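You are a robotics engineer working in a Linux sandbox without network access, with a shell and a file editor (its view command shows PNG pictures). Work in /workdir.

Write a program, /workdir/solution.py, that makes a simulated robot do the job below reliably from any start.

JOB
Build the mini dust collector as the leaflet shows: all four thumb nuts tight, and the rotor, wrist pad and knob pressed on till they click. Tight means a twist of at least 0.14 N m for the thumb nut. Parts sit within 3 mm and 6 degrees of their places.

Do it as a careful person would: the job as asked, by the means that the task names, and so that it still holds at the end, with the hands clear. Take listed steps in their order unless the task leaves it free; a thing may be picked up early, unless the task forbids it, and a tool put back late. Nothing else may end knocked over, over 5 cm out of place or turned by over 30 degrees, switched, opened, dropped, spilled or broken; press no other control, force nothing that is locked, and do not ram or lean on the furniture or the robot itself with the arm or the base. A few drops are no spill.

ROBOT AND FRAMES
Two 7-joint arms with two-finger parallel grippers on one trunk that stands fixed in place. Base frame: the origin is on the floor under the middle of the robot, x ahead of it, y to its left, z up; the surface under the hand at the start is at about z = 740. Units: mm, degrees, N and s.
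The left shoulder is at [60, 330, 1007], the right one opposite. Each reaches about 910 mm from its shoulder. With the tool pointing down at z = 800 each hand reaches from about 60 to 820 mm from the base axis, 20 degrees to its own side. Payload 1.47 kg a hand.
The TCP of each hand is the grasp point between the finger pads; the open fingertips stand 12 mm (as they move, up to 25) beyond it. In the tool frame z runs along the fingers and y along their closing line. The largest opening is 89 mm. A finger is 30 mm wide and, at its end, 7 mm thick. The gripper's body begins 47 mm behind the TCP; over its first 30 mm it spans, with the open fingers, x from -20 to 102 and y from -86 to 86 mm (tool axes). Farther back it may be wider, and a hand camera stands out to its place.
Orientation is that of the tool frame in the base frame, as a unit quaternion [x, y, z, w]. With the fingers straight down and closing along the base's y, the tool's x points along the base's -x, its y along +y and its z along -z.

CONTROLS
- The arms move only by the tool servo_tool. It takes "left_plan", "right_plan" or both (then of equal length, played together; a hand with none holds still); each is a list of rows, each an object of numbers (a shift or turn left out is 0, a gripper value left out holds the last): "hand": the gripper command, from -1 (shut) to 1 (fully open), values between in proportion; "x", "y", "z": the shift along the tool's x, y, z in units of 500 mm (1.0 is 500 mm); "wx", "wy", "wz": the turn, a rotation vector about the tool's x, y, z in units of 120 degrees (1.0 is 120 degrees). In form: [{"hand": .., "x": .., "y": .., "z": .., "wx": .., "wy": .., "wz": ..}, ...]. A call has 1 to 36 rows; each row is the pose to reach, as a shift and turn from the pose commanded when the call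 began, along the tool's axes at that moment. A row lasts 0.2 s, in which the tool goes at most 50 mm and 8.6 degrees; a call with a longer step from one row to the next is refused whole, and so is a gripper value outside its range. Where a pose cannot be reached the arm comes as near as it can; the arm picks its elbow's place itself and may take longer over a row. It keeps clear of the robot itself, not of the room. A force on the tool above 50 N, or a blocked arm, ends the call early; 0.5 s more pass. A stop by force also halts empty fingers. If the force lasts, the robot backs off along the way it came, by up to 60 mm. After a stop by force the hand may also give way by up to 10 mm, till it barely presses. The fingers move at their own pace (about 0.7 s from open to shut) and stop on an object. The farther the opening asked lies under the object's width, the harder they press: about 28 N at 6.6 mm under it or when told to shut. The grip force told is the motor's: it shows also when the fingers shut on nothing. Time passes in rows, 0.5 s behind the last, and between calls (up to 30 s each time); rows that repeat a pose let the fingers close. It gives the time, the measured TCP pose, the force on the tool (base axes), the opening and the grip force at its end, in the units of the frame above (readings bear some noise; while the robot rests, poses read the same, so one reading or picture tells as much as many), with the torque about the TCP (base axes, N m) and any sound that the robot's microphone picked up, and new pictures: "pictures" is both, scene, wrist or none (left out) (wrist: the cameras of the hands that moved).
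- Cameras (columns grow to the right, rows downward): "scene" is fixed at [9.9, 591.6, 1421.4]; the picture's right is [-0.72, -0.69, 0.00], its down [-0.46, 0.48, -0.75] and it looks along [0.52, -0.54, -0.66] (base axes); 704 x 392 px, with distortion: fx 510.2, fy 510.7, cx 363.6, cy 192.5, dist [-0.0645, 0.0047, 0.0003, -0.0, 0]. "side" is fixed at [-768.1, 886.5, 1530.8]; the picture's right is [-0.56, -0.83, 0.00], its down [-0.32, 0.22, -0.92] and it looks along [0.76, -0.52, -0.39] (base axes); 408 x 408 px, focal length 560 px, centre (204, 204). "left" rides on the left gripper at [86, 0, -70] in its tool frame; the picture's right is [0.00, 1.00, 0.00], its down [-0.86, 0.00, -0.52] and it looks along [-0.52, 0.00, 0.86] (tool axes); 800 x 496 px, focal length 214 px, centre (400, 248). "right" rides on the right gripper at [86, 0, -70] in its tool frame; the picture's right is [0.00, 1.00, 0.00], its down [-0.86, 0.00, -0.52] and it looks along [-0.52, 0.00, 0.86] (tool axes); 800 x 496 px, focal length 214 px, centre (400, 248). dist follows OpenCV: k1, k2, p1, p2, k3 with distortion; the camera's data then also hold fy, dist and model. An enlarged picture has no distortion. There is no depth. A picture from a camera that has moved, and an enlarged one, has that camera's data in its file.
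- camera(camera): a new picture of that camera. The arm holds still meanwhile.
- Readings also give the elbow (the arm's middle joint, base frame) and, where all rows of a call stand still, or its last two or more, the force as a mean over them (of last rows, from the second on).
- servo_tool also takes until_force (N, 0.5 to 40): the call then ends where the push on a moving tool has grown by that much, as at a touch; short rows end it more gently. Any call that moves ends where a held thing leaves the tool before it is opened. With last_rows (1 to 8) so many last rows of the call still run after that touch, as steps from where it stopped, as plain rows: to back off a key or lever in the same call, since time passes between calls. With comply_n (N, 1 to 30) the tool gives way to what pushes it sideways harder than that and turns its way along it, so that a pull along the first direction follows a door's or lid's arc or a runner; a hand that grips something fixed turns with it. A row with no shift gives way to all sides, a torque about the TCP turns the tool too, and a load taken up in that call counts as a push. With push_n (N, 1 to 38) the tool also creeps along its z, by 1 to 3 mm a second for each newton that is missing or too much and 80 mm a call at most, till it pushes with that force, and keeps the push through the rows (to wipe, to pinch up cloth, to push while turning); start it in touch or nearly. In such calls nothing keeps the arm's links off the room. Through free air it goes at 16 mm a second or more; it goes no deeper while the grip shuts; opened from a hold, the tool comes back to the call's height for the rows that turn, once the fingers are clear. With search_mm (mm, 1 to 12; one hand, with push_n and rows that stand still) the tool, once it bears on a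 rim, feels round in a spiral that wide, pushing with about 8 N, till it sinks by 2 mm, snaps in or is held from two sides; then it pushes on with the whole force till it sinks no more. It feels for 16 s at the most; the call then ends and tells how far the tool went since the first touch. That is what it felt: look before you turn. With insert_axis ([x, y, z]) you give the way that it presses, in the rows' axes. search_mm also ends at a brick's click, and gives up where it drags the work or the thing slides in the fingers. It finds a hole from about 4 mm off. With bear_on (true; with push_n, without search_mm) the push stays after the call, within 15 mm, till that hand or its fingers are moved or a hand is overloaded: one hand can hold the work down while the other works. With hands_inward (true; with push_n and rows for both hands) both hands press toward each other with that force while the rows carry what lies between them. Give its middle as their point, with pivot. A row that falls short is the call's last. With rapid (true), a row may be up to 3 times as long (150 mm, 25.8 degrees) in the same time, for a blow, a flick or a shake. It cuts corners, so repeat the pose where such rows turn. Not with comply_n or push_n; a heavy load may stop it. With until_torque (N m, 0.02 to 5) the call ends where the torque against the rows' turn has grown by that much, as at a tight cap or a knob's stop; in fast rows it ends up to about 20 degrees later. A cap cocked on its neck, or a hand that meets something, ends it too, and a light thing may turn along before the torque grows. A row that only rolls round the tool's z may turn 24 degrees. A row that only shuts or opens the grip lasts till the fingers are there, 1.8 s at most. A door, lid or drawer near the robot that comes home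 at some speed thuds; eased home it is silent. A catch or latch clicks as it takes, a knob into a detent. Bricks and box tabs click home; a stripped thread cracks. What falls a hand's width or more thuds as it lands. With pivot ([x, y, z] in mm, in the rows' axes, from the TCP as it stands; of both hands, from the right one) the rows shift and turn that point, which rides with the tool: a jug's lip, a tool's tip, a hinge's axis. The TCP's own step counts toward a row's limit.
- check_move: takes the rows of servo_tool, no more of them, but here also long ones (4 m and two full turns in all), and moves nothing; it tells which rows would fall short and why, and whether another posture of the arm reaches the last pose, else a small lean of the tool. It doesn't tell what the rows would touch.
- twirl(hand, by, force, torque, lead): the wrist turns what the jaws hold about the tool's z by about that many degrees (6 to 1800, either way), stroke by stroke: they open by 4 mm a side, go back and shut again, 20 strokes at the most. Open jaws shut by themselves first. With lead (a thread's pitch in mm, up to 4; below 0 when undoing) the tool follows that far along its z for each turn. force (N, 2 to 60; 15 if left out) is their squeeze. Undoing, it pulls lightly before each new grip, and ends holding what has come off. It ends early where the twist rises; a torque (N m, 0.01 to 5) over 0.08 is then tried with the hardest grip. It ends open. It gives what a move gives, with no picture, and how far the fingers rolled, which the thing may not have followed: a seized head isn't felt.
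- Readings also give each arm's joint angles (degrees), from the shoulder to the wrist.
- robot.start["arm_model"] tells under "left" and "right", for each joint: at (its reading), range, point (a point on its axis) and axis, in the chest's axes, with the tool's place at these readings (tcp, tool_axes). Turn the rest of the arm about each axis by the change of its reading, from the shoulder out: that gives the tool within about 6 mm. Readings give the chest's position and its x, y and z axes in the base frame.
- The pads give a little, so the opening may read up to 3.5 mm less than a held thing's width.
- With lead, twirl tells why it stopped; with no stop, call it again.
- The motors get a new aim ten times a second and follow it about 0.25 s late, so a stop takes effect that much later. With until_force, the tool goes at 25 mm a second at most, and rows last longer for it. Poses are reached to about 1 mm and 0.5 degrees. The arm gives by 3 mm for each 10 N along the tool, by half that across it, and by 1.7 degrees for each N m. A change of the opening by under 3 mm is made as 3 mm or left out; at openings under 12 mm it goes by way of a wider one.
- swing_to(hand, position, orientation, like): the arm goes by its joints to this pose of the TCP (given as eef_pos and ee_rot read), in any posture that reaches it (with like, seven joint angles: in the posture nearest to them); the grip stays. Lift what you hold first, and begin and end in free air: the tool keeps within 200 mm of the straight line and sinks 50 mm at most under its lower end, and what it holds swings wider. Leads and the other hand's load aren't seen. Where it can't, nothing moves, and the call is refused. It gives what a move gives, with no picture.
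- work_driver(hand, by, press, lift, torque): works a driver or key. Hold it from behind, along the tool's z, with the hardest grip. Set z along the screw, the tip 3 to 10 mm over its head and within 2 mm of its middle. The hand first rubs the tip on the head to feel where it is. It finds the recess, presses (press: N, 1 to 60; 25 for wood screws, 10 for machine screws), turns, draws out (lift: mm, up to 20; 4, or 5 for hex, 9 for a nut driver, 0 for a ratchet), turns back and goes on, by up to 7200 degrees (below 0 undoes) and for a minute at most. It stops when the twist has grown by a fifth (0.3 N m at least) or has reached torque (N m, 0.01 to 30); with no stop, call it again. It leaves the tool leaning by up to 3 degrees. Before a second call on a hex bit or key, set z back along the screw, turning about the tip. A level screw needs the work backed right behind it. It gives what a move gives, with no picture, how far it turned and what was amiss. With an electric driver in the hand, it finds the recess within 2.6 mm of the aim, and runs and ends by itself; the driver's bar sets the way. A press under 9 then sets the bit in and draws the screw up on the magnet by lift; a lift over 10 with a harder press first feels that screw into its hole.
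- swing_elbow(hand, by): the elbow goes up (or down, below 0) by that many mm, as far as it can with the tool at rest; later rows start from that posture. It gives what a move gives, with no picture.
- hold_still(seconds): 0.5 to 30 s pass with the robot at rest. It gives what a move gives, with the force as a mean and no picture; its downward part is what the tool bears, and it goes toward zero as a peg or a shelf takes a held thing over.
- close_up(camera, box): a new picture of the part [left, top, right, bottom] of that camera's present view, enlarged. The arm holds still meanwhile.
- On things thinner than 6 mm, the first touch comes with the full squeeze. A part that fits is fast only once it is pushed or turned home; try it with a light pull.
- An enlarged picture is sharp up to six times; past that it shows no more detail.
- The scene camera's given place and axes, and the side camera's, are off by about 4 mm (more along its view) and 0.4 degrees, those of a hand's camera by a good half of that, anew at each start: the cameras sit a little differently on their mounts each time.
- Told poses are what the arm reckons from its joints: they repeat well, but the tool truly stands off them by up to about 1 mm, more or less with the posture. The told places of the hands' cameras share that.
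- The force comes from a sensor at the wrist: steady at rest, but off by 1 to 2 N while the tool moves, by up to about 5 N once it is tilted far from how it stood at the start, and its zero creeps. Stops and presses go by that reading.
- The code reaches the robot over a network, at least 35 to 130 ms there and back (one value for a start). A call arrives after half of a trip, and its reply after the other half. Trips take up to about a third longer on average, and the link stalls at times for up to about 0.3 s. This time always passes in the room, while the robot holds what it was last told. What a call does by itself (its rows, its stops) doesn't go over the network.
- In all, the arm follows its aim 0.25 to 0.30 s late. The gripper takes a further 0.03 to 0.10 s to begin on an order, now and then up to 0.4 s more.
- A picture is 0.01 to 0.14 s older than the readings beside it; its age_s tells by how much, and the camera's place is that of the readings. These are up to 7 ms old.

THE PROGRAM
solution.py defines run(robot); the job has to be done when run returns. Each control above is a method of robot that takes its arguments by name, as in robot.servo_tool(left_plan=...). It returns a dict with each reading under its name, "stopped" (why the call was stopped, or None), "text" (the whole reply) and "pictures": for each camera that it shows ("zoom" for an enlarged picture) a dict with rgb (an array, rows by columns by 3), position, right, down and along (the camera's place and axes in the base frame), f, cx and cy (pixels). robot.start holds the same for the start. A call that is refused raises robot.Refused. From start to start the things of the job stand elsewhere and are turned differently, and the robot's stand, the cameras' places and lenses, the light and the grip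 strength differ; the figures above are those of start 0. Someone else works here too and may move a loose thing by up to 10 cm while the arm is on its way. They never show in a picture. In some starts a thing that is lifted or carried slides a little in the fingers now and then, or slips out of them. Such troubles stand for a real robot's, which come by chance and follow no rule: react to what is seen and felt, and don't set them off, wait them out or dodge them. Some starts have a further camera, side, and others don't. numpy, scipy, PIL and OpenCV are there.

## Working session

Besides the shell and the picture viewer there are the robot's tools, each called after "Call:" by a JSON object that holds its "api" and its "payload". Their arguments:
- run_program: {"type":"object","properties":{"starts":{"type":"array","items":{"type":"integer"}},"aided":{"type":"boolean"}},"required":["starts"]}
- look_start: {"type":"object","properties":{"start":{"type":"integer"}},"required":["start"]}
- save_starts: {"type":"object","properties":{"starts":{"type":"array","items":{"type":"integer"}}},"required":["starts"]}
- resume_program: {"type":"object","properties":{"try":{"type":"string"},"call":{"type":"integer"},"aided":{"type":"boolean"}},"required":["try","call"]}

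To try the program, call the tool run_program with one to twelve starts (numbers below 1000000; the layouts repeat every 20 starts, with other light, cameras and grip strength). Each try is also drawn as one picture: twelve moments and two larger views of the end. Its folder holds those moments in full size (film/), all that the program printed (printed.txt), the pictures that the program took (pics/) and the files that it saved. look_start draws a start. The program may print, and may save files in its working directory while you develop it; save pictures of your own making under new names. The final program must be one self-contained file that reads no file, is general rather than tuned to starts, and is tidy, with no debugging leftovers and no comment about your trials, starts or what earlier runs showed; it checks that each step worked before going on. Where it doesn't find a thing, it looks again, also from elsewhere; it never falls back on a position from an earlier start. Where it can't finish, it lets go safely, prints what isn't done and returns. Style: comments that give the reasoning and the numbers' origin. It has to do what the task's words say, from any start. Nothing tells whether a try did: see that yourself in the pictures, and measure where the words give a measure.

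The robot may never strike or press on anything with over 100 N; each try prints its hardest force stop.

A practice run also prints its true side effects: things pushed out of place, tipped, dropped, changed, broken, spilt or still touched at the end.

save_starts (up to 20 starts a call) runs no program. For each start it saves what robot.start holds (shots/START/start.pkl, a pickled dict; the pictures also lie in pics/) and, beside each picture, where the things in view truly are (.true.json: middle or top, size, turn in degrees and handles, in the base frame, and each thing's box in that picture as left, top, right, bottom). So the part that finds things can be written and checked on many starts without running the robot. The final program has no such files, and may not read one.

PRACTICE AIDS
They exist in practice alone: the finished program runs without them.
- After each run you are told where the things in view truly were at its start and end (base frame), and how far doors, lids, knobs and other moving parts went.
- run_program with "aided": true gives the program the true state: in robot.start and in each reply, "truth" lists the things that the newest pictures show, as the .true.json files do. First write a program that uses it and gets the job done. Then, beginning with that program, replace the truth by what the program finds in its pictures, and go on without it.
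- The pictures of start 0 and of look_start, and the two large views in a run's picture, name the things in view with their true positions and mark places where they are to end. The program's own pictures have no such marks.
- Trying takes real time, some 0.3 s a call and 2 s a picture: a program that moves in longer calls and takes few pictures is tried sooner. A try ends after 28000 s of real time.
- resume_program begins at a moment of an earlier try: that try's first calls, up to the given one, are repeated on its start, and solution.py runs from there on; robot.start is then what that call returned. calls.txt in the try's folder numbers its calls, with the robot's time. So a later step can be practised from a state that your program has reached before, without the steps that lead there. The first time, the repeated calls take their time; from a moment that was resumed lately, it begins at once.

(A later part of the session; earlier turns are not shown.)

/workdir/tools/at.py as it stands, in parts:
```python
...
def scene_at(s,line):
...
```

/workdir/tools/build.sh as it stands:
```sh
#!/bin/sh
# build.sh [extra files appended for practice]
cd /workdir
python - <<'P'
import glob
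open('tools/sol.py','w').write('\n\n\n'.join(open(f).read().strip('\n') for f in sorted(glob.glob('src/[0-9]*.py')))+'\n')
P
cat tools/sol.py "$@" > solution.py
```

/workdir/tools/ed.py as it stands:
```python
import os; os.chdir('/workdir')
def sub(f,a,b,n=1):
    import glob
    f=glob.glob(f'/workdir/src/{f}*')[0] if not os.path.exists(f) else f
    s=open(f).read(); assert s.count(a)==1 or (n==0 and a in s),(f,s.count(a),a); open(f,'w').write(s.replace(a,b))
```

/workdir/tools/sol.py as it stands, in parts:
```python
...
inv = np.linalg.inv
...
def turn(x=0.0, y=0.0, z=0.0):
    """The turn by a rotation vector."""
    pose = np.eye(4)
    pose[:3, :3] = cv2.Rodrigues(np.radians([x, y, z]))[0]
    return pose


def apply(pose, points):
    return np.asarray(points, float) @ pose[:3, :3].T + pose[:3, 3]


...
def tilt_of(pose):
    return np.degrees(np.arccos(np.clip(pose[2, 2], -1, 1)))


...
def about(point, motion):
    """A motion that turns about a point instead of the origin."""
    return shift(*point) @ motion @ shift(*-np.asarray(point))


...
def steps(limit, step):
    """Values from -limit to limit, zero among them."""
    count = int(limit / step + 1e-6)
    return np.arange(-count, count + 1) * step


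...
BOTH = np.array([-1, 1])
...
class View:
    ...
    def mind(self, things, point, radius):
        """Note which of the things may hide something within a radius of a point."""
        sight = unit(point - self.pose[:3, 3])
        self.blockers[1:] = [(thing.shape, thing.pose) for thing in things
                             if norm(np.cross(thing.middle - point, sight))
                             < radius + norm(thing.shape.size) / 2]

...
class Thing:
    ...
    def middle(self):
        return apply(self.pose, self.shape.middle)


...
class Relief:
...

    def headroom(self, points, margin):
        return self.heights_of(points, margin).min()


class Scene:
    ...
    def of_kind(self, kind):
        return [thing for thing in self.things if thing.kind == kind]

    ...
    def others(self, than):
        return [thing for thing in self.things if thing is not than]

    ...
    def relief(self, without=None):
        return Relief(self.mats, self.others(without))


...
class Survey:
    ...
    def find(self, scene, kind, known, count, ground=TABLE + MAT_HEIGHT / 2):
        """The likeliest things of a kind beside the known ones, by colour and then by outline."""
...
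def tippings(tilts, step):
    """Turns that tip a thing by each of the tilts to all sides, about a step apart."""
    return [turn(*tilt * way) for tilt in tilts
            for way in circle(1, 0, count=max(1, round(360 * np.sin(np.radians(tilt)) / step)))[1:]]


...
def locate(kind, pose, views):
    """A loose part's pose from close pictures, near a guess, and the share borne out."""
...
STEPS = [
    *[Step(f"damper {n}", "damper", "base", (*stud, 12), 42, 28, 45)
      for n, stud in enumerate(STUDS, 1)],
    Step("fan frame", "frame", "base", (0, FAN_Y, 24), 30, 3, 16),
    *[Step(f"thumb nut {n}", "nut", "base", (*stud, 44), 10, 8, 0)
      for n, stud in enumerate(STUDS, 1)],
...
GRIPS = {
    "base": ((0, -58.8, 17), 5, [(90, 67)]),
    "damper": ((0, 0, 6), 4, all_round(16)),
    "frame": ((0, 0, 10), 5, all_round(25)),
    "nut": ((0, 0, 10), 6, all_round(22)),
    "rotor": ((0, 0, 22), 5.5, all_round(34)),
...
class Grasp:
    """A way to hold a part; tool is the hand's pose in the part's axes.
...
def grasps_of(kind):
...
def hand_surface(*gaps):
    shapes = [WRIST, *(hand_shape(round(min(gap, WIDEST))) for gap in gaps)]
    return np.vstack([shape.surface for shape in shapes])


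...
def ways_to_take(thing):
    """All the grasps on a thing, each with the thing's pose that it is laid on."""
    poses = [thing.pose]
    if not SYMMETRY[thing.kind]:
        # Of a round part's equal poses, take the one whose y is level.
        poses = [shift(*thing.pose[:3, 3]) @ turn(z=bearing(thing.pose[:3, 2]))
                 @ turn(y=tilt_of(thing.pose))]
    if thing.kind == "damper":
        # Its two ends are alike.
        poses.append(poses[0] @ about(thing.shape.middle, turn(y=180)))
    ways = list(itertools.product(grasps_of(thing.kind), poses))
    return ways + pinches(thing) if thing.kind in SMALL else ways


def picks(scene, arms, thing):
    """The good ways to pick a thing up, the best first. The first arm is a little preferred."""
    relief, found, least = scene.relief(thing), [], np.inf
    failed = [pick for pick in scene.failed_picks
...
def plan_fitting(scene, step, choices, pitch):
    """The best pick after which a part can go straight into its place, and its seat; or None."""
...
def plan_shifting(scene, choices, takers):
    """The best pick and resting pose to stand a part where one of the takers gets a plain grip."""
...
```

```bash
cd /workdir && cat src/80_build.py
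```

```text
# ---------------------------------------------------------------- looking

# Places of the left hand for the wide pictures; the right hand's are opposite. They lie above
# the leaflet's top (260 mm), and together they show all of the table that the arms reach.
STATIONS = ((540, 450), (540, 250), (520, 50))
# How far a first guess at the assembly may be off. It stands flat on the table, so it can't tilt.
LEVEL_SLACK = [3, 3, 2, 0.01, 0.01, 2]


class Looker:
    """Keeps the scene up to date, with one arm at work and the other out of its way."""

    def __init__(self, robot):
        self.link = Link(robot)
        self.arms = [Arm(self.link, side) for side in ("left", "right")]
        self.scene = Scene()
        self.work_seen_by = None
        self.surveys = 0

    @property
    def active(self):
        return self.arms[0]

    def park(self, arm):
        """Draw a hand back to its own side, out of the other's way and of the wide pictures."""
        point = (330, 530 * arm.sign, 1000)
        travel(self.scene, arm, down(point, arm.outward(point) - 60 * arm.sign))
        if arm.twisted > 10:
            arm.untwist()

    def go(self, arm, pose, gap=None):
        """Make an arm the one at work, and take its hand to the free air over a pose."""
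        if arm is not self.active:
            self.park(self.active)
            self.arms = self.arms[::-1]
        # The arm picks its elbow's place itself, and left alone it drifts on to a joint's limit.
        if arm.twisted > 40 and not arm.load:
            self.park(arm)
        travel(self.scene, arm, pose, gap)

    def prepare(self):
        """Calibrate the hand cameras, if need be before another background."""
        for arm in self.arms:
            self.park(arm)
        for arm in self.arms:
            if arm.calibrate() < 0.7:
                arm.move(shift(60, -60 * arm.sign) @ arm.aim)
                if arm.calibrate() < 0.5:
                    raise Trouble(f"the {arm.side} camera doesn't show the fingers")

    def survey(self):
        """Wide pictures of the table, each time with the cameras turned another way."""
        views, way = [], self.surveys % 3
        self.surveys += 1
        for arm in self.arms:
            for x, y in STATIONS:
                point = (x, y * arm.sign - 60, 1030)
                yaw = (-90 * arm.sign, arm.outward(point) - 35 * arm.sign, 90 * arm.sign)[way]
                self.go(arm, down(point, yaw), WIDEST)
                views.append(arm.look())
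        return Survey(views)

    def take_stock(self):
        """Find all the loose parts anew, and the assembly if it has gone from its place."""
        scene = self.scene
        scene.perched += [thing for thing in scene.things if not thing.built_in
                          and thing.middle[2] - thing.shape.middle[2] > TABLE + MAT_HEIGHT + 5]
        for _ in range(3):
            survey = self.survey()
            survey.map_ground(scene)
            for arm in self.arms:
                seen = (MAP_CORNER[1] + np.flatnonzero(scene.inland.any(0))) * arm.sign
                arm.side_room = (seen + 10).max(initial=SIDE_ROOM)
            scene.things = [thing for thing in scene.things
                            if thing.built_in or thing.kind == "leaflet"]
            if scene.of_kind("base") and not scene.work.measured:
                work, known = scene.work, scene.of_kind("leaflet")
                for found in survey.find(scene, work.kind, known, 1, work.pose[2, 3]):
                    scene.move_work(level(found.pose))
            lacking = []
            for kind in LOOKS:
                count = (4 if kind in ("damper", "nut") else 1) - len(scene.of_kind(kind))
                found = survey.find(scene, kind, scene.things, count) if count else []
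                scene.things += found
                lacking += [kind] * (count - len(found))
            for base in scene.loose("base"):
                base.pose, base.built_in = level(base.pose), True
            if not lacking:
                return
        print("Not found on the table:", ", ".join(lacking))

    def picture(self, arm, thing, point, radius):
        """An enlarged picture round a point that knows what may hide the thing."""
        if arm.load:
            arm.load.pose = arm.pose @ arm.hold
        view = arm.look(point, radius)
        view.mind(self.scene.others(thing), point, 1.6 * radius)
        return view

    def pair(self, thing, arm=None):
        """Two close pictures of a thing from side by side, if possible by the given arm."""
        radius, arm = max(65, thing.shape.radius + 20), arm or self.active
        ways = {each: viewpoints(self.scene, each, thing.middle, radius) for each in self.arms}
        arm = min(self.arms, key=lambda each: ways[each][0] + 5 * (each is not arm))
        if not ways[arm][1]:
            raise Trouble(f"the {thing.kind} is out of reach")
        views = []
        for pose in ways[arm][1]:
            self.go(arm, pose, WIDEST)
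            views.append(self.picture(arm, thing, thing.middle, radius))
        return views

    def scan(self, thing):
        """Measure a loose part, and the small ones beside it."""
        views = self.pair(thing, min(self.arms, key=lambda arm: norm(thing.middle - arm.shoulder)))
        beside = [other for other in self.scene.others(thing)
                  if other.kind in SMALL and not (other.measured or other.built_in)
                  and norm(other.middle - thing.middle) < 50]
        for part in (thing, *beside):
            for view in views:
                view.mind(self.scene.others(part), part.middle, part.shape.radius)
            pose, share = locate(part.kind, part.pose, views)
            # A few edges fit almost anywhere, so a pose that is mostly hidden proves nothing.
            shown = max(view.shows(apply(pose, part.shape.surface)).mean() for view in views)
            if shown < 0.3 or not self.scene.may_lie(part, pose):
                share = 0
            if part is thing and share < PLAINLY_FOUND:
                self.scene.doubted.append(Thing(part.kind, part.pose))
            if share > (FOUND if part is thing else PLAINLY_FOUND):
                part.pose, part.measured = pose, True
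        if not thing.measured:
            raise Trouble(f"no {thing.kind} is where one was seen")

    def measured_parts(self, kind):
        parts = self.scene.loose(kind)
        if not parts:
            raise Trouble("it was not found")
        for part in parts:
            if not part.measured:
                self.scan(part)
        return parts

    def scan_work(self, arm):
        """Measure where the assembly stands. Returns the pictures."""
        if not self.scene.of_kind("base"):
            raise Trouble("the base was not found")
        work = self.scene.work
        views = self.pair(work, arm)
        # It is sought where it was; then farther round that, and the other way round.
        either_way = np.add.outer([0, 180], steps(12, 3)).ravel()
        for reach, step, yaws in ((4, 2, steps(2, 2)), (24, 3, either_way)):
            moves = grid(steps(reach, step), steps(reach, step), [0])
            _, pose = search_pose(work.shape, work.pose, views, moves, step, yaws)
            for fine in (3, 1.5):
                pose, share = fit_pose(work.shape, pose, views, LEVEL_SLACK, fine)
            work.measured = share > FOUND
            if work.measured:
                self.scene.move_work(level(pose))
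                self.work_seen_by = self.active
                return views
        raise Trouble(f"the {work.kind} is not where it was")

    def seat_of(self, step, near=None):
        """A step's seat; of those that differ only by a turn, the one nearest to a pose."""
        host = self.scene.of_kind(step.host)[0].pose
        if near is None or not SYMMETRY[step.kind]:
            return host @ step.seat @ turn(z=0 if near is None else yaw_of(inv(host) @ near))
        return min((host @ seat for seat in step.seats),
                   key=lambda seat: norm(rotvec(inv(seat) @ near)))

    def inspect(self, arm, step, part):
        """Look at a part on the assembly. Returns how high its foot is over its seat."""
        views = self.scan_work(arm)
        for view in views:
            view.mind(self.scene.others(part), part.middle, part.shape.radius + step.mouth)
        seat, heights = self.seat_of(step, part.pose), np.arange(-2, step.mouth + 2)
        _, pose = search_pose(part.shape, seat, views, grid([0], [0], heights), 1)
        pose, share = fit_pose(part.shape, pose, views, [1.5, 1.5, 2, 2, 2, 2])
        off = inv(seat) @ pose
        if share < SURELY_FOUND or not in_line(off):
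            raise Trouble("it is not seen in its place")
        part.pose = level(pose)
        return step.height(off)


# ---------------------------------------------------------------- building

ATTEMPTS = 10
# Where a part is tried next if it doesn't go on, along the tool's x and y. The fingers centre
# it along y, so x is the less sure. Moves scatter by 0.4 mm, so the same aim is worth repeating.
NUDGES = ((0, 0), (0, 0), (0.9, 0), (-0.9, 0), (0, 0.9), (0, -0.9), (0, 0), (1.8, 0), (-1.8, 0))
# How far a part may be off in the tool's axes: as it was gripped, and after sliding on the pads.
HELD_SLACK, SLID_SLACK = [1, 0.3, 0.12, 1, 2, 0.5], [1, 0.3, 2, 1, 4, 0.5]
NUT_WIDTH, NUT_OPENING = 22, 32
# A nut is tight at 0.14 N m; the wrist's reading scatters by 0.015.
TIGHT = 0.155


class Builder(Looker):
    """Does the steps. Each one ends with a check, and raises Trouble if that fails."""

    def __init__(self, robot):
        super().__init__(robot)
        self.last_pick = None
        self.placed = {}

    def take_hold(self, pick):
        """Close the fingers on a part. Returns its pose in the hand."""
        arm, thing, grasp = pick.arm, pick.thing, pick.grasp
        self.last_pick = pick
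        # The way in runs between the pads, as steeply as they allow.
        closing = pick.tool[:3, 1]
        way = unit([0, 0, 1] - closing * closing[2])
        top = apply(thing.pose, thing.shape.surface)[:, 2].max()
        tips = apply(pick.tool, hand_surface(pick.opening))[:, 2].min()
        rise = shift(*way * (top + 5 - tips) / way[2])
        self.go(arm, rise @ pick.tool, pick.opening)
        if arm.feel(rise @ pick.tool) > 3:
            raise Trouble(f"something is in the way over the {thing.kind}")
        # Someone may have moved it meanwhile. This look also shares the arm's error at the grasp.
        view = self.picture(arm, thing, thing.middle, thing.shape.radius + 14)
        pose = pick.pose
        if len(view.edges(thing.shape, thing.pose)[0]) > 40:
            moves = grid(steps(3, 1), steps(3, 1), [0])
            _, seen = search_pose(thing.shape, thing.pose, [view], moves, 1)
            seen, share = fit_pose(thing.shape, seen, [view], [1.5, 1.5, 0.3, 0.5, 0.5, 1])
            if share < FOUND:
                thing.measured = False
                raise Trouble(f"the {thing.kind} is no longer where it was")
            pose = seen @ inv(thing.pose) @ pose
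        tool = pose @ grasp.tool
        arm.settle(rise @ tool)
        # A corner of the pads needs all the depth that there is, so it may go on to the ground.
        deeper = 1.5 * (abs(grasp.offset) > 5 or grasp.overlap < 2)
        if arm.feel(shift(*-deeper * way) @ tool, 3, 2.5) > 3 + deeper:
            raise Trouble(f"the fingers touched something beside the {thing.kind}")
        # A full squeeze would pinch a damper's hole. A light one takes a second to build up.
        arm.grip(grasp.width - 3 if thing.kind == "damper" and grasp.exact else 0, 5)
        if not arm.grips or grasp.exact and abs(arm.gap - grasp.width) > 3.5:
            raise Trouble(f"the fingers did not close on the {thing.kind}")
        # The pads centre the part and turn it flat against themselves.
        off = apply(inv(arm.pose) @ pose, grasp.point) - apply(inv(grasp.tool), grasp.point)
        return shift(off[0], 0, off[2]) @ inv(grasp.tool)

    def pick_up(self, pick):
        pick.arm.hold = self.take_hold(pick)
        pick.arm.load, pick.thing.measured = pick.thing, False

    def let_go(self, arm):
        _, opening = room(self.scene.relief(arm.load), arm.pose, round(arm.gap))
        if arm.load:
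            arm.load.pose = arm.pose @ arm.hold
        arm.grip(opening + 2)
        arm.load = None

    def measure_hold(self, arm):
        """Find the part in the fingers. It may have slid between the pads or swung on them."""
        part, shape = arm.load, arm.load.shape
        if not arm.grips:
            raise Trouble(f"the {part.kind} slipped out of the fingers")
        view = self.picture(arm, part, apply(arm.pose @ arm.hold, shape.middle), shape.radius + 14)
        # Of what the opening lacks of a damper's width, the rubber gives three quarters.
        squash = np.diag([1, 0.25 + 0.75 * arm.gap / 16 if part.kind == "damper" else 1, 1, 1])
        hold = squash @ arm.hold
        pose, share = fit_pose(shape, view.tool @ hold, [view], HELD_SLACK, 2, view.tool)
        swings = [about((0, 0, fingertip(arm.gap) - 3), turn(y=swing)) for swing in steps(24, 4)]
        slides = grid([0], [0], steps(9, 1))
        _, slid = max((search_pose(shape, view.tool @ swing @ hold, [view], slides, 1)
                       for swing in swings), key=lambda found: found[0])
        slid, slid_share = fit_pose(shape, slid, [view], SLID_SLACK, 2, view.tool)
        # One picture tells depth only to a millimetre, so a slide is believed only if it is plain.
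        if slid_share > share + (0.12 if abs((slid - pose)[2, 3]) < 1.6 else 0):
            pose, share = slid, slid_share
        if share < FOUND:
            raise Trouble(f"the {part.kind} is not seen in the fingers")
        arm.hold = inv(view.tool) @ pose @ inv(hold) @ arm.hold

    def measure_host(self, arm, host, point):
        """Find what a held part goes onto. The camera errs as the hand does, so that drops out."""
        view, fits = self.picture(arm, host, point, arm.load.shape.radius + 45), []
        for reach in (0, 6):
            offs, slack = steps(reach, 1.5), [1, 1, 0.5, 0.01, 0.01, 0.3 + reach / 6]
            _, pose = search_pose(host.shape, host.pose, [view], grid(offs, offs, [0]), 1.5, offs)
            fits.append(fit_pose(host.shape, pose, [view], slack))
            if fits[-1][1] > SURELY_FOUND:
                break
        pose, share = max(fits, key=lambda fit: fit[1])
        if share < FOUND:
            raise Trouble("the assembly is no longer where it was")
        self.scene.move_work(level(pose) @ inv(host.pose) @ self.scene.work.pose)

    def put_down(self, arm, pose):
        self.go(arm, pose)
        arm.feel(raised(pose, 8))
        arm.feel(pose, 3, 1.5)
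        self.let_go(arm)

    def set_base(self):
        """Bring the base within reach, and learn from it how far each arm's told height is off."""
        self.gauge_height(self.active)
        way = plan_pull(self.scene, self.arms)
        if way.any():
            self.pull_base(way)
        for arm in self.arms:
            self.gauge_height(arm)

    def gauge_height(self, arm):
        """The base stands on the table, so the height at which an arm sees it is its own error."""
        self.scan_work(arm)
        arm, error = self.work_seen_by, self.scene.work.pose[2, 3] - TABLE
        arm.height_error, arm.aim = arm.height_error + error, raised(arm.aim, -error)
        self.scene.move_work(raised(self.scene.work.pose, -error))

    def pull_base(self, way):
        """Slide the base by its power block, with that end raised so that it can't dig in."""
        choices = picks(self.scene, self.arms, self.scene.work)
        if not choices:
            raise Trouble("the base is out of reach")
        arm = choices[0].arm
        hold = self.take_hold(choices[0])
        arm.move(raised(arm.aim, 3))
        short = arm.feel(shift(*way) @ arm.aim, 10)
        arm.feel(raised(arm.aim, -3), 3, 1)
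        self.scene.move_work(level(arm.pose @ hold))
        self.work_seen_by = None
        self.let_go(arm)
        if short > 10:
            raise Trouble("the base met something on its way")

    def fetch(self, step, pitch):
        """Pick up a part so that it can go straight into its place. Returns the arm and the seat.

        A part that lies badly, or on the wrong side of the table, is first stood somewhere else.
        """
        scene = self.scene
        for _ in range(5):
            parts = self.measured_parts(step.kind)
            choices = list(filter(None, (picks(scene, self.arms, part) for part in parts)))
            # A part that fell on the assembly hides it and is in the way, so it's taken off first.
            fallen = [found for found in choices if scene.lies_on_work(found[0].thing)]
            plans = [plan_fitting(scene, step, found, pitch) for found in choices if not fallen]
            if any(plans):
                pick, seat = min(filter(None, plans), key=lambda plan: plan[0].cost)
                if self.work_seen_by is not pick.arm:
                    self.scan_work(pick.arm)
                self.pick_up(pick)
                return pick.arm, seat
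            pick, rest = plan_clearing(scene, self.arms, step, fallen or choices)
            self.pick_up(pick)
            self.put_down(pick.arm, rest)
        raise Trouble("no grip on it was found that lets it go in")

    def set_in(self, arm, step, seat):
        """Lower the held part into its place by sight and feel, and let go of it."""
        host = self.scene.of_kind(step.host)[0]

        def hand_at(height):
            return raised(host.pose @ seat, height) @ inv(arm.hold)

        def height():
            return step.height(inv(host.pose @ seat) @ arm.pose @ arm.hold)

        self.go(arm, hand_at(step.mouth))
        for nudge in NUDGES:
            self.measure_hold(arm)
            self.measure_host(arm, host, apply(host.pose @ seat, (0, 0, step.mouth)))
            aside = shift(*apply(turn(z=yaw_of(arm.pose)), (*nudge, 0)))
            if arm.feel(aside @ hand_at(step.mouth + 3)) > 3:
                raise Trouble("something is in the way over its place")
            arm.settle(aside @ hand_at(step.mouth + 3))
            # A damper is let go in the air; the others go on till they bear.
            bottom = step.release or -3
            # At each stop the arm gives way to a push from the side, so the next try binds less.
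            for force in (3, 5, 6, 6, 6):
                before = height()
                arm.feel(raised(arm.aim, bottom - before), force, 1.5)
                if height() < bottom + 2 or (force > 3 and height() > before - 0.8):
                    break
            self.measure_hold(arm)
            if step.kind == "nut" and height() < 0:
                raise Trouble("it slides past the thread")
            if height() < step.inside:
                self.let_go(arm)
                return
            arm.feel(raised(arm.aim, step.mouth + 3 - height()), 8)
        raise Trouble("it did not go into its place")

    def place(self, step, pitch):
        """Bring a step's part into its place and see that it lies there. Returns the part."""
        # A part that slipped out of the fingers may have fallen right into its place.
        part = next((part for part in self.measured_parts(step.kind)
                     if step.has(inv(self.seat_of(step, part.pose)) @ part.pose)), None)
        if not part:
            arm, seat = self.fetch(step, pitch)
            part = arm.load
            self.set_in(arm, step, seat)
        part.built_in, part.pose = True, self.seat_of(step, part.pose)
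        try:
            if self.inspect(self.active, step, part) > step.resting:
                raise Trouble("it is not down in its place")
        except Trouble:
            part.built_in = part.measured = False
            raise
        return part

    def handiest(self, point):
        """The arm that works best straight over a point."""
        return min(self.arms, key=lambda arm: arm.strain_over(point) + (arm is not self.active))

    def tighten(self, step, nut):
        """Run a nut down its stud in strokes of the wrist, then twist it tight."""
        # The fingertips stay 3.5 mm over the frame, so that the pads have all of the nut.
        grip_point = (0, 0, 3.5 + fingertip(NUT_WIDTH))
        arm = self.handiest(apply(self.seat_of(step), grip_point))
        if self.work_seen_by is not arm:
            self.scan_work(arm)
        wound, sweep = plan_stroke(self.scene, arm, apply(self.seat_of(step), grip_point))
        self.go(arm, wound, NUT_OPENING)
        if arm.feel(wound, 3, 3) > 3:
            raise Trouble("the fingers touched something beside the nut")
        # Six turns bring it down; the strokes suffice for twice as many.
        for _ in range(round(12 * 360 / sweep)):
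            arm.settle(wound)
            self.grip_nut(arm)
            # A stop takes effect late, so the fast stroke ends at half of the twist asked for.
            met_twist = arm.spin(sweep, until_torque=0.07)
            self.wind_back(arm, wound)
            if met_twist and self.twist(arm, wound, sweep) >= TIGHT:
                if self.inspect(arm, step, nut) > 2:
                    raise Trouble("it jams above the frame")
                return
        raise Trouble("it did not get tight")

    @staticmethod
    def grip_nut(arm):
        arm.grip(0)
        if abs(arm.gap - NUT_WIDTH) > 3.5:
            raise Trouble("the fingers did not close on the nut")

    @staticmethod
    def wind_back(arm, wound):
        arm.grip(NUT_OPENING)
        arm.spin(arm.roll(arm.aim) - arm.roll(wound))

    def twist(self, arm, wound, sweep):
        """Turn a nut on in small steps. Returns the greatest twist that it bore at rest.

        The pads ride over its knurls at about 0.2 N m, once in 30 degrees, so it can't be stripped.
        """
        arm.settle(wound)
        zero, most = arm.read("ft_torque")[2], 0.0
        self.grip_nut(arm)
        for turned in range(5, min(sweep, 90) + 1, 5):
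            arm.play([arm.aim @ turn(z=5)] * 3)
            most = max(most, arm.read("ft_torque")[2] - zero)
            if most > TIGHT + 0.05 or (turned >= 30 and most < 0.05):
                break
        self.wind_back(arm, wound)
        return most

    def press(self, step, part, clicks):
        """Press a part home with the shut fingertips, harder and harder till it clicks."""
        tip_point = (0, 0, part.shape.size[2] + fingertip(0))
        arm = self.handiest(apply(part.pose, tip_point))
        if self.link.clicks == clicks:
            if self.work_seen_by is not arm:
                self.scan_work(arm)
            on_top = plan_press(self.scene, arm, apply(part.pose, tip_point))
            self.go(arm, on_top, 0)
            arm.feel(raised(on_top, 4))
            arm.feel(raised(on_top, -step.mouth), 3, 1)
            # A push fit takes 5 to 35 N, and 38 N is the most that the robot offers.
            for force in (10, 18, 26, 33, 38, 38):
                # The arm bends aside as it pushes, by 0.15 mm for each newton; that is given back.
                aside = shift(*0.15 * arm.read("contact_force")[:2])
                arm.play([aside @ arm.aim] * 8, push_n=force)
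                if self.link.clicks > clicks:
                    break
            # The push has left the commanded pose up to 25 mm below the hand.
            arm.play(arm.path(raised(arm.aim, 40), 6))
            arm.aim = arm.pose
        if self.inspect(arm, step, part) > 2.5 or self.link.clicks == clicks:
            raise Trouble("it did not click home")

    def fit(self, step, attempt, clicks):
        """One attempt at a step. clicks is the number that were heard before the step began."""
        if step not in self.placed:
            # If a slanted grip keeps failing, the part is stood up for a plain one.
            self.placed[step] = self.place(step, 0 if attempt % 4 > 1 else step.pitch)
        if step.kind == "nut":
            self.tighten(step, self.placed[step])
        elif step.kind in FASTENED:
            self.press(step, self.placed[step], clicks)

    def free_hands(self):
        """Put a part that is still held back where it lay, and open the fingers."""
        for arm in self.arms:
            arm.aim = arm.pose
            if arm.load and arm.grips:
                self.put_down(arm, self.last_pick.tool)
            elif arm.grips:
                self.let_go(arm)
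            elif arm.load:
                arm.load.pose, arm.load = arm.pose @ arm.hold, None

    def keep_trying(self, name, action):
        """Do something; when it fails, take stock of the table and try again."""
        self.scene.failed_picks = []
        for attempt in range(ATTEMPTS):
            try:
                if attempt:
                    self.free_hands()
                    self.take_stock()
                self.last_pick = None
                return action(attempt)
            except (Trouble, self.link.robot.Refused) as trouble:
                print(f"{name}: {trouble}")
                self.work_seen_by = None
                if self.last_pick:
                    self.scene.failed_picks.append(self.last_pick)
        raise Trouble(f"{ATTEMPTS} attempts at the {name} failed")


def run(robot):
    builder, left = Builder(robot), list(STEPS)
    try:
        builder.prepare()
        builder.take_stock()
        builder.keep_trying("base", lambda attempt: builder.set_base())
        while left:
            step, clicks = left[0], builder.link.clicks
            builder.keep_trying(step.name, lambda attempt: builder.fit(step, attempt, clicks))
            left.pop(0)
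    except Exception as trouble:
        # Whatever has gone wrong, the hands must still let go and draw back.
        print(f"Giving up: {trouble}.")
    try:
        builder.free_hands()
        for arm in builder.arms:
            builder.park(arm)
    except (Trouble, robot.Refused) as trouble:
        print(f"The hands could not be drawn back: {trouble}.")
    if left:
        print("Not done:", ", ".join(step.name for step in left))
    else:
        print("The dust collector is built.")
```

```bash
cd /workdir; export PYTHONPATH=$PYTHONPATH:tools; sed -n '1897,1969p' runs/024_start302/log.txt | grep -v '^#' | cut -c1-170; sed -n '1634,1835p' runs/024_start295/log.txt | grep -n -v '^#' | cut -c1-200; cat tools/pl.py
```

```text
TRUE pad [571.0, -25.0, 788.0] y-64.0 t111 [746.0, 831.0]
PAIR pad 1271
>> fit wrist pad   cpu353
>> scan pad cpu353
   locate pad [586.42 -40.62 767.63] y136.0 t40.5 moved 21.5 s0.59 R[-47.8 -14.5 121.9]
!! TROUBLE fit there is no way to pick it up
wrist pad: there is no way to pick it up
>> free_hands cpu363
>> take_stock cpu363
   find pad [574. -40. 771.]
>> fit wrist pad   cpu370
>> scan pad cpu370
   locate pad [580.51 -43.77 748.47] y116.7 t5.8 moved 16.5 s0.62 R[  6.8   1.2 116.4]
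!! TROUBLE fit there is no way to pick it up
wrist pad: there is no way to pick it up
>> free_hands cpu381
>> take_stock cpu381
   find pad [593. -34. 754.]
>> fit wrist pad   cpu389
>> scan pad cpu389
   locate pad [579.61 -42.26 746.76] y-148.9 t82.6 moved 15.2 s0.55 R[ 53.8  96.  123.4]
!! TROUBLE fit there is no way to pick it up
SKIP wrist pad
1:TRUE knob [431.0, -100.0, 828.0] y145.0 t0 [820.0, 836.0]
6:PAIR knob 1041
7:>> fit knob   cpu448
8:>> scan knob cpu448
13:   locate knob [ 431.27 -100.45  819.36] y12.1 t0.0 moved 2.7 s0.92 R[-0.  -0.  12.1]
14:>> take_hold knob right cost1.3 p0 o0 open36 [ 431.27 -100.45  846.87] y-172.6 t180.0 cpu450
18:   fit knob [431.75 -99.94 819.4 ] y12.1 t0.3 d [-0.56 -0.49  0.04] [-0.  -0.3  0. ] s0.88 n143 R[-0.1 -0.3 12.1]
21:>> put_down right  cpu450
26:>> scan knob cpu451
35:   locate knob [450.6   29.79 745.27] y134.8 t0.0 moved 0.5 s1.00 R[ -0.   -0.  134.8]
36:>> scan_work left cpu452
45:   fit cover [ 470.98 -115.46  748.14] y-87.3 t0.0 d [-0.08  0.12 -0.19] [-0. -0.  0.] s0.97 n531 R[  0.   -0.  -87.3]
46:   fit cover [ 470.97 -115.46  748.14] y-87.3 t0.0 d [-0.    0.   -0.01] [-0. -0.  0.] s0.96 n531 R[  0.   -0.  -87.3]
47:>> take_hold knob left cost0.8 p0 o0 open38 [450.6   29.79 772.79] y-121.1 t180.0 cpu453
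51:   fit knob [450.46  29.6  745.31] y134.8 t0.4 d [-0.18 -0.23  0.04] [ 0.3 -0.3 -0. ] s0.97 n143 R[ -0.2  -0.5 134.8]
54:>> set_in left knob  cpu454
56:!! TROUBLE set_in the left arm was stopped: stopped in row 9 (left hand): the held thing left the tool; the commanded pose is now the measured one
57:knob: the left arm was stopped: stopped in row 9 (left hand): the held thing left the tool; the commanded pose is now the measured one
58:>> free_hands cpu454
59:>> take_stock cpu454
76:   find pad [634. 175. 754.]
77:   find nut
78:   find knob [ 448. -100.  828.]
96:   find pad [635. 174. 754.]
97:   find nut
98:   find knob [434. -32. 754.]
114:   find pad [635. 175. 754.]
115:   find nut
116:   find knob [454. -98. 831.]
117:Not found on the table: nut, nut
118:>> fit knob   cpu474
119:>> scan knob cpu474
124:   locate knob [467.52 -88.72 842.72] y-173.8 t68.5 moved 25.7 s0.63 R[  95.5   -6.8 -139.8]
125:>> take_hold knob left cost3.3 p30 o0 open38 [447.95 -89.5  860.94] y2.3 t141.5 cpu487
132:   fit knob [465.65 -90.6  842.82] y-173.8 t68.4 d [0.14 0.12 0.1 ] [ 0.  0. -0.] s0.57 n117 R[  95.5   -6.9 -139.8]
136:!! TROUBLE take_hold the fingers did not close on the knob
137:knob: the fingers did not close on the knob
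138:>> free_hands cpu488
139:>> take_stock cpu488
157:   find pad [634. 176. 754.]
158:   find nut
159:   find knob [700. 550. 748.]
177:   find pad [635. 174. 754.]
178:   find nut
179:   find knob [434. -32. 754.]
195:   find pad [635. 175. 754.]
196:   find nut
197:   find knob [852.   0. 751.]
198:Not found on the table: nut, nut
199:>> fit knob   cpu504
200:>> scan knob cpu504
201:!! TROUBLE scan the knob is out of reach
202:SKIP knob
"""pl.py START:LINE ... : the last close-up before each log line (+k for an earlier one)"""
import sys
from data import *
ims=[]
for a in sys.argv[2:]:
    s,l,*k=a.split(':');ls=open(folder(s)+'/log.txt').read().split('\n')[:int(l)]
    i=[int(x.split()[0][1:]) for x in ls if ' close_up ' in x][-1-int((k or[0])[0])]
    im=cv2.imread(calls(s)[i][2]['pictures']['zoom']['file']);im=np.uint8(255*(im/255.)**.7);z=int(sys.argv[1]);f=z/max(im.shape[:2]);im=cv2.resize(im,None,fx=f,fy=f,interpolation=cv2.INTER_AREA)
    o=np.zeros((z,z,3),np.uint8);o[:im.shape[0],:im.shape[1]]=im[:z,:z];cv2.putText(o,f'{s} #{i}',(5,15),0,.5,(0,255,255));ims.append(o)
tile(ims,min(len(ims),1500//int(sys.argv[1])))
```

```bash
cd /workdir; sed -n '/^def stances/,$p' src/55_find.py | head -90; grep -n '^def \|^class \|^[A-Z_, ]* = ' src/55_find.py; export PYTHONPATH=$PYTHONPATH:tools; python tools/pl.py 600 302:1903 302:1903:1
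```

```text
7:WOOD_TINT = np.array([0.14, -0.235])
9:COLOURS = {
21:def band(xs, ys, z):
25:def blot(radius, z):
31:LOOKS = {
55:SYMMETRY = {"leaflet": 360, "cover": 360, "frame": 90, "filter": 180, "pad": 180, "base": 360,
57:SMALL = ("damper", "nut", "knob")
60:def doubtful_yaws(kind, step):
66:class Survey:
213:def tippings(tilts, step):
219:def leanings(kind, pose, fallen):
236:def locate(kind, pose, views):
```

```bash
cd /workdir && sed -n '208,273p' src/55_find.py; cat tools/t7.py; grep -n '"pad": Shape' -A3 src/20_shapes.py
```

```text
        if len(rows) and len(columns):
            table[rows[0]:rows[-1], columns[0]:columns[-1]] = 1
            scene.inland = cv2.distanceTransform(table, cv2.DIST_L2, 5)


def tippings(tilts, step):
    """Turns that tip a thing by each of the tilts to all sides, about a step apart."""
    return [turn(*tilt * way) for tilt in tilts
            for way in circle(1, 0, count=max(1, round(360 * np.sin(np.radians(tilt)) / step)))[1:]]


def leanings(kind, pose, fallen):
    """How a loose part may lie: flat, tipped over a mat's edge, leaning or fallen over."""
    shape = SHAPES[kind]
    if kind in SMALL:
        turns = tippings(range(0, 181, 18) if fallen else (0, 18, 36, 90), 18)
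    elif kind == "pad":
        turns = [turn(z=yaw) @ turn(y=lean) @ turn(x=tip) for yaw in steps(5, 5)
                 for lean in steps(30 * fallen, 10) for tip in steps(90 if fallen else 15, 15)]
    elif fallen:
        turns = [tip @ turn(z=yaw) for tip in tippings(range(0, 46, 9), 9)
                 for yaw in doubtful_yaws(kind, 6)]
    else:
        turns = [turn(z=yaw) for yaw in doubtful_yaws(kind, 3)]
    middle = shift(*apply(pose, shape.middle)) @ turn(z=yaw_of(pose))
    return [middle @ each @ shift(*-shape.middle) for each in turns]


def locate(kind, pose, views):
    """A loose part's pose from close pictures, near a guess, and the share borne out."""
    shape, small = SHAPES[kind], kind in SMALL
    slack = [3, 3, 3, 15, 15, 15] if small else [4, 4, 4, 6, 6, 4]

    def fit(guess):
        for reach in (2, 1) if small else (6, 3, 1):
            guess, share = fit_pose(shape, guess, views, slack, reach)
        return guess, share

    def best_of(guesses, moves, step, count):
        tries = sorted((search_pose(shape, guess, views, moves, step) for guess in guesses),
                       key=lambda found: -found[0])
        return max((fit(guess) for _, guess in tries[:count]), key=evidence)

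    def evidence(found):
        """Edges that are borne out count for a pose, the others against it."""
        return (found[1] - 0.5) * sum(len(view.edges(shape, found[0])[0]) for view in views)

    best = best_of(leanings(kind, pose, False), grid(*[steps(4, 2)] * 3), 2, 3)
    if best[1] < PLAINLY_FOUND and not small:
        # On top of something of its own colour, a part is placed less well by the wide pictures.
        guesses = [raised(flat, by) for flat in leanings(kind, pose, False) for by in steps(15, 3)]
        moves = grid(steps(30, 2), steps(30, 2), [0])
        best = max(best, best_of(guesses, moves, 2, 30), key=evidence)
    if best[1] < PLAINLY_FOUND:
        # The wide pictures put a leaning part too low.
        step = 3 if small else 4
        moves = grid(steps(3 * step, step), steps(3 * step, step), np.arange(-3, 7) * step)
        best = max(best, best_of(leanings(kind, pose, True), moves, step, 40), key=evidence)
    if kind in ("nut", "knob", "pad"):
        # These have nearly the same outline on their heads.
        best = max(best, fit(best[0] @ about(shape.solids[0].middle, turn(x=180))), key=evidence)
    # Most parts lie flat, so that is believed unless a tilt fits clearly better.
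    flat = shift(*apply(best[0], shape.middle)) @ turn(z=yaw_of(best[0])) @ shift(*-shape.middle)
    flat = fit_pose(shape, flat, views, [2, 2, 2, 0.01, 0.01, 2])
    right_way_up = tilt_of(best[0]) < 90 or kind == "damper"
    return flat if right_way_up and flat[1] > best[1] - 0.04 else best
"""locate on dropped parts"""
from ev import *
ims=[]
def things_of(e):
    out=[]
    for t in e['T']:
        if t is e['t'] or t['tilt']>5: continue
        k=KIND[t['name']];out.append(Thing(k,shift(*t['centre'][:2],t['foot_top_z'][0])@turn(z=t['yaw'])))
    return out
if __name__=='__main__':
  for e in events(sys.argv[1]):
    if len(sys.argv)>2 and e['id'] not in sys.argv[2:] and e['kind'] not in sys.argv[2:]: continue
    V=best_pair(e);k=e['kind'];t=e['t'];sh=SHAPES[k]
    if not V: print(e['id'],k,'no pair');continue
    f=[np.array([float(x) for x in m.split()]) for m in re.findall(r'\[(.*?)\]',e['found'][0])]
    c=min(f,key=lambda x:norm(x-t['centre']))
    if norm(c-t['centre'])>40: c=np.array(t['centre'])
    P=shift(*c)@turn(z=t['yaw']+3)@shift(*-sh.middle)
    for v in V: v.mind(things_of(e),c,sh.radius)
    t0=time.time();Q,s=locate(k,P,V);d=apply(Q,sh.middle)-t['centre'];dt=tilt_of(Q)-t['tilt']
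    if k=='damper': dt=min(abs(dt),abs(180-tilt_of(Q)-t['tilt']))
    bad=norm(d)>3.5 or abs(dt)>7 or s<.7
    if bad or time.time()-t0>3 or len(sys.argv)>2: print(e['id'],k,'t',t['tilt'],f'-> {tilt_of(Q):.0f} d{d.round(1)} s{s:.2f} {time.time()-t0:.0f}s','BAD'*int(bad),flush=True)
    if bad: ims+=[crop(v,[(sh,Q)],t['centre'],sh.radius*1.2+12) for v in V]
  if ims: tile(ims,6)
166:    "pad": Shape([box(42 * BOTH, 15 * BOTH, (0, 16.3), 3.75)],
167-                 soles=[rectangle(25.5 * BOTH, 4.5 * BOTH, 0)]),
168-    # An A3 sheet that leans back by 30 degrees on a flat foot; y points to its back.
169-    "leaflet": Shape(fillers=[Body([(x, b, z) for x in (-210, 210) for b in (y, y + 15)
```

View /workdir/pics/a.png

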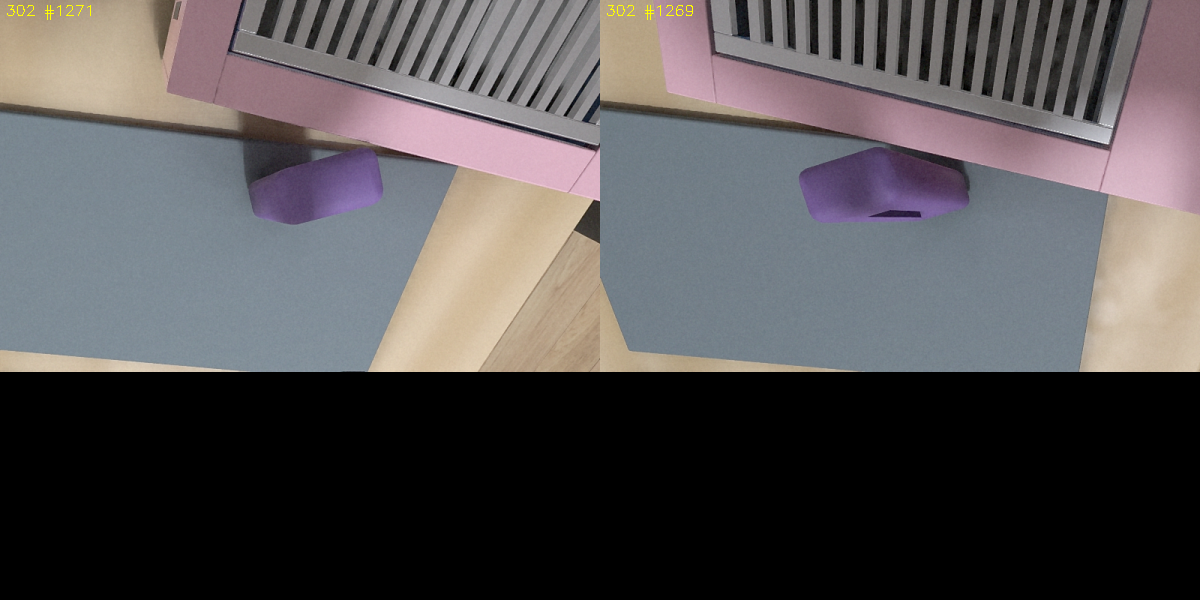

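```bash
cd /workdir && export PYTHONPATH=$PYTHONPATH:tools; cp -r src bak/src_024; cat > /tmp/e1.py <<'EOF'
from ed import *
sub('70', '''    ways = list(itertools.product(grasps_of(thing.kind), poses))
''', '''    ways = list(itertools.product(grasps_of(thing.kind), poses))
    if thing.kind == "filter":
        # Close beside the cover, the hand only gets at the bar if it leans a little to one side.
        point, _, [(yaw, width)] = GRIPS["filter"]
        ways += itertools.product([Grasp(point, width, each, 1.5, 0, 0) for each in yaw * BOTH],
                                  [thing.pose @ about(point, turn(y=lean)) for lean in 12 * BOTH])
''')
sub('55', '''                 for lean in steps(30 * fallen, 10) for tip in steps(90 if fallen else 15, 15)]
''', '''                 for lean in steps(30 * fallen, 10) for tip in steps(90 if fallen else 15, 15)]
        # Against the cover it may even stay standing on its end.
        turns += [tip @ turn(z=yaw) @ turn(y=90) for tip in tippings((0, 12, 24), 12)
                  for yaw in range(0, 180, 20) if fallen]
''')
EOF
python /tmp/e1.py; sh tools/build.sh; cat > /tmp/q1.py <<'EOF'
from at import *
for s,l in((291,1459),(294,1475)):
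    sc,arms,S,z=scene_at(s,l);th=sc.of_kind('filter')[0]
    P=picks(sc,arms[::-1],th);print(s,[(p.arm.side,round(p.cost,1),p.opening) for p in P])
    for p in P[:1]:
        H=apply(inv(th.pose)@p.tool,hand_surface(12,p.opening));print(' lowest',H[:,2].min().round(1), 'plan',plan_fitting(sc,STEPS[-4],P,16) is not None, 'headroom',sc.relief(th).headroom(apply(p.tool,hand_surface(12,p.opening)),2))
for l,c in((1909,None),(1936,[574,-40,771]),(1967,[593,-34,754])):
    sc,arms,S,z=scene_at(302,l);th=sc.of_kind('pad')[0]
    f=S.find(sc,'pad',sc.others(th),1)[0];V=z()
    for v in V: v.mind(sc.others(th),f.middle,f.shape.radius)
    t0=time.time();Q,s=locate('pad',f.pose,V);print(l,f.middle.round(),apply(Q,f.shape.middle).round(),round(tilt_of(Q)),round(s,2),round(time.time()-t0))
    th.pose=Q;P=picks(sc,arms,th);print([(p.arm.side,round(p.cost,1),p.grasp.pitch,p.grasp.width) for p in P[:5]])
    if P:
        a=plan_shifting(sc,P,arms);print(a and (a[0].grasp.pitch,a[0].grasp.width,a[1][:3,3].round()))
EOF
timeout 500 python -u /tmp/q1.py
```

```text
291 [('right', np.float64(3.2), 26), ('left', np.float64(4.4), 26), ('left', np.float64(4.5), 26)]
 lowest 3.0 plan True headroom 2.4651964387584258
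294 [('right', np.float64(3.2), 26)]
 lowest 3.0 plan True headroom 2.4651964387584258
1909 [581. -43. 755.] [582. -37. 782.] 110 0.88 11
[]
1936 [577. -46. 755.] [580. -40. 775.] 104 0.79 11
[]
1967 [593. -35. 754.] [588. -38. 766.] 75 0.81 14
[]
```

```bash
cd /workdir && export PYTHONPATH=$PYTHONPATH:tools; cp bak/src_024/55_find.py src/55_find.py; python - <<'EOF'
from ed import *
sub('70','each, 1.5, 0, 0)','each, 1, 0, 0)')
EOF
sh tools/build.sh
for s in 292 293 296 298 299 305 306 307; do echo == $s; grep -n -E '^(!!|DROP|SKIP|Not found)' runs/024_start$s/log.txt | grep -v 'dropped for' | cut -c1-110; done; grep -h -o 'twist.*' runs/024_*/log.txt | head -5; sed -n 1418,1426p runs/024_start291/log.txt | cut -c1-140;  sed -n 1432,1439p runs/024_start294/log.txt | cut -c1-140
```

```text
== 292
324:DROP frame 12 14 [542. -44. 816.]
464:!! TROUBLE take_hold the nut is no longer where it was
528:DROP nut 10 34 [533. 195. 780.]
589:DROP nut 21 31 [519.  66. 793.]
1021:!! TROUBLE put_down the left arm was stopped: stopped in row 17 (left hand): the held thing left the tool
1315:DROP cover 7 14 [ 555. -179.  850.]
1414:DROP filter 13 27 [ 532. -284.  776.]
1513:DROP grille 21 23 [539. -77. 839.]
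== 293
246:DROP damper 23 48 [577. 182. 792.]
341:!! TROUBLE take_hold the damper is no longer where it was
610:DROP nut 17 33 [645. 224. 777.]
676:DROP nut 25 32 [637. 144. 810.]
1221:DROP cover 10 14 [603. -23. 852.]
1413:DROP grille 19 26 [644. -85. 839.]
1519:DROP knob 11 42 [640. 248. 777.]
1575:DROP knob 17 37 [596. 143. 839.]
1696:DROP pad 9 24 [643. 269. 781.]
== 296
211:DROP damper 35 41 [ 499. -127.  812.]
396:DROP frame 9 14 [579. -85. 815.]
545:DROP nut 25 36 [531.  -8. 793.]
733:DROP nut 23 36 [602.   0. 777.]
1217:DROP rotor 10 26 [571. -39. 783.]
1340:DROP cover 13 15 [ 526. -159.  855.]
1534:DROP grille 11 27 [ 659. -393.  780.]
1584:!! TROUBLE set_in the right arm was stopped: stopped in row 10 (right hand): the held thing left the tool
1767:DROP pad 5 27 [676. 108. 777.]
1819:DROP pad 17 23 [551. -96. 852.]
== 298
102:!! TROUBLE take_hold the damper is no longer where it was
177:!! TROUBLE set_in the left arm was stopped: stopped in row 4 (left hand): the held thing left the tool; th
488:DROP frame 8 11 [580.  42. 816.]
1183:DROP cover 2 12 [ 534. -160.  809.]
1345:DROP grille 16 22 [573. -99. 839.]
1462:DROP knob 1 42 [577. 334. 765.]
1595:DROP pad 6 20 [575. 238. 777.]
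1643:DROP pad 13 16 [505.  63. 846.]
== 299
122:DROP damper 2 25 [475. 123. 768.]
426:DROP frame 9 11 [ 487. -111.  816.]
469:!! TROUBLE scan no frame is where one was seen
544:!! TROUBLE take_hold the frame is no longer where it was
793:DROP nut 16 31 [511.  22. 777.]
865:DROP nut 11 17 [522. -48. 812.]
1385:DROP cover 12 17 [ 434. -208.  851.]
1530:DROP filter 19 22 [ 466. -174.  838.]
1819:DROP pad 17 20 [419. -66. 847.]
== 305
250:DROP damper 53 61 [570. -25. 796.]
555:DROP nut 30 36 [580.  52. 809.]
871:DROP nut 21 41 [629.  84. 777.]
1174:DROP cover 7 14 [ 500. -144.  852.]
1286:DROP filter 6 25 [ 443. -356.  776.]
1388:DROP grille 14 24 [ 584. -212.  818.]
1501:DROP knob 39 46 [489. -31. 847.]
1582:DROP knob 27 35 [472. -44. 848.]
== 306
130:DROP damper 4 35 [554. 225. 778.]
393:DROP frame 11 13 [573. -95. 816.]
539:DROP nut 27 29 [524. -58. 814.]
612:DROP nut 20 34 [572.  52. 793.]
1008:!! TROUBLE set_in the left arm was stopped: stopped in row 5 (left hand): the held thing left the tool; t
1459:DROP cover 15 17 [ 542. -130.  852.]
1601:DROP filter 7 29 [ 555. -453.  776.]
1703:DROP grille 17 24 [ 603. -226.  839.]
1818:DROP knob 40 45 [ 491. -117.  848.]
1974:DROP pad 6 21 [643. 106. 777.]
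== 307
157:DROP damper 33 39 [541.  -5. 802.]
370:!! TROUBLE take_hold the frame is no longer where it was
427:DROP frame 2 36 [760. 327. 779.]
541:DROP nut 30 32 [474. -43. 814.]
752:DROP nut 31 35 [554. -20. 814.]
1021:!! TROUBLE take_hold the nut is no longer where it was
1235:!! TROUBLE take_hold the fingers did not close on the nut
1468:DROP rotor 6 12 [473.  -5. 826.]
1700:DROP grille 22 24 [ 518. -112.  839.]
1783:!! TROUBLE set_in the right arm was stopped: stopped in row 20 (right hand): the held thing left the tool
1951:DROP pad 9 22 [514. 117. 777.]
2005:DROP pad 3 15 [501.  79. 777.]
twist left   cpu92
twist 0.0
twist left   cpu92
twist 0.21
twist left   cpu111
   fit filter [ 347.93 -460.64  745.17] y134.9 t4.4 d [ 0.26  0.07 -0.04] [ 0.1 -0.   0. ] s0.99 n236 R[  2.3  -5.1 134.9]
#957 1884.1s r n3 p [348.7, -463.9, 795.7] y-135.0 t4.3 q-79 F [0.0, -0.1, -0.1] T [0.0, 0.0, -0.01] gap 26.0 0.1
#958 1886.5s r n9 until_force=3 p [348.0, -462.8, 774.8] y-135.0 t4.3 q-79 F [0.1, -0.2, -0.1] T [0.02, 0.02, -0.01] gap 26.0 0.1
#959 1888.3s r n5 g0 p [348.0, -462.8, 775.0] y-135.0 t4.3 q-79 F [0.2, -0.3, 0.6] T [0.04, 0.03, -0.02] gap 12.1 28.2
>> set_in right filter  cpu186
#960 1892.6s r n17 p [472.1, -193.5, 840.3] y-160.8 t1.6 q0 F [0.0, 0.0, -0.5] T [-0.03, -0.01, -0.02] gap 12.1 27.9
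#961 1894.0s r n4 g42 p [502.2, -128.0, 870.0] y-167.6 t0.8 q18 F [0.1, -0.3, -0.1] T [0.03, 0.0, -0.01] gap 42.0 0.0
DROP filter 19 27 [ 484. -167.  846.]
!! TROUBLE set_in dropped for practice
   fit filter [ 441.11 -464.78  745.14] y105.2 t0.0 d [ 0.2  -0.27 -0.16] [0. 0. 0.] s1.00 n229 R[  0.   -0.  105.2]
#989 1942.5s r n6 until_force=3 p [441.0, -465.0, 775.1] y-164.7 t0.2 q-33 F [1.0, -0.3, 0.7] T [0.06, 0.11, 0.02] gap 26.0 0.1
#990 1944.5s r n5 g0 p [441.1, -465.0, 775.3] y-164.7 t0.2 q-33 F [1.6, -0.5, 2.1] T [0.07, 0.11, 0.02] gap 12.0 27.9
>> set_in right filter  cpu228
#991 1949.4s r n19 p [581.0, -193.6, 840.1] y-176.0 t0.3 q17 F [1.1, -0.3, -0.1] T [0.07, 0.16, 0.02] gap 12.0 28.3
#992 1950.8s r n4 g42 p [570.5, -122.9, 859.8] y-176.1 t0.1 q24 F [1.1, -0.6, 0.1] T [0.09, 0.14, 0.01] gap 42.0 0.2
DROP filter 21 28 [ 576. -166.  838.]
!! TROUBLE set_in dropped for practice
```

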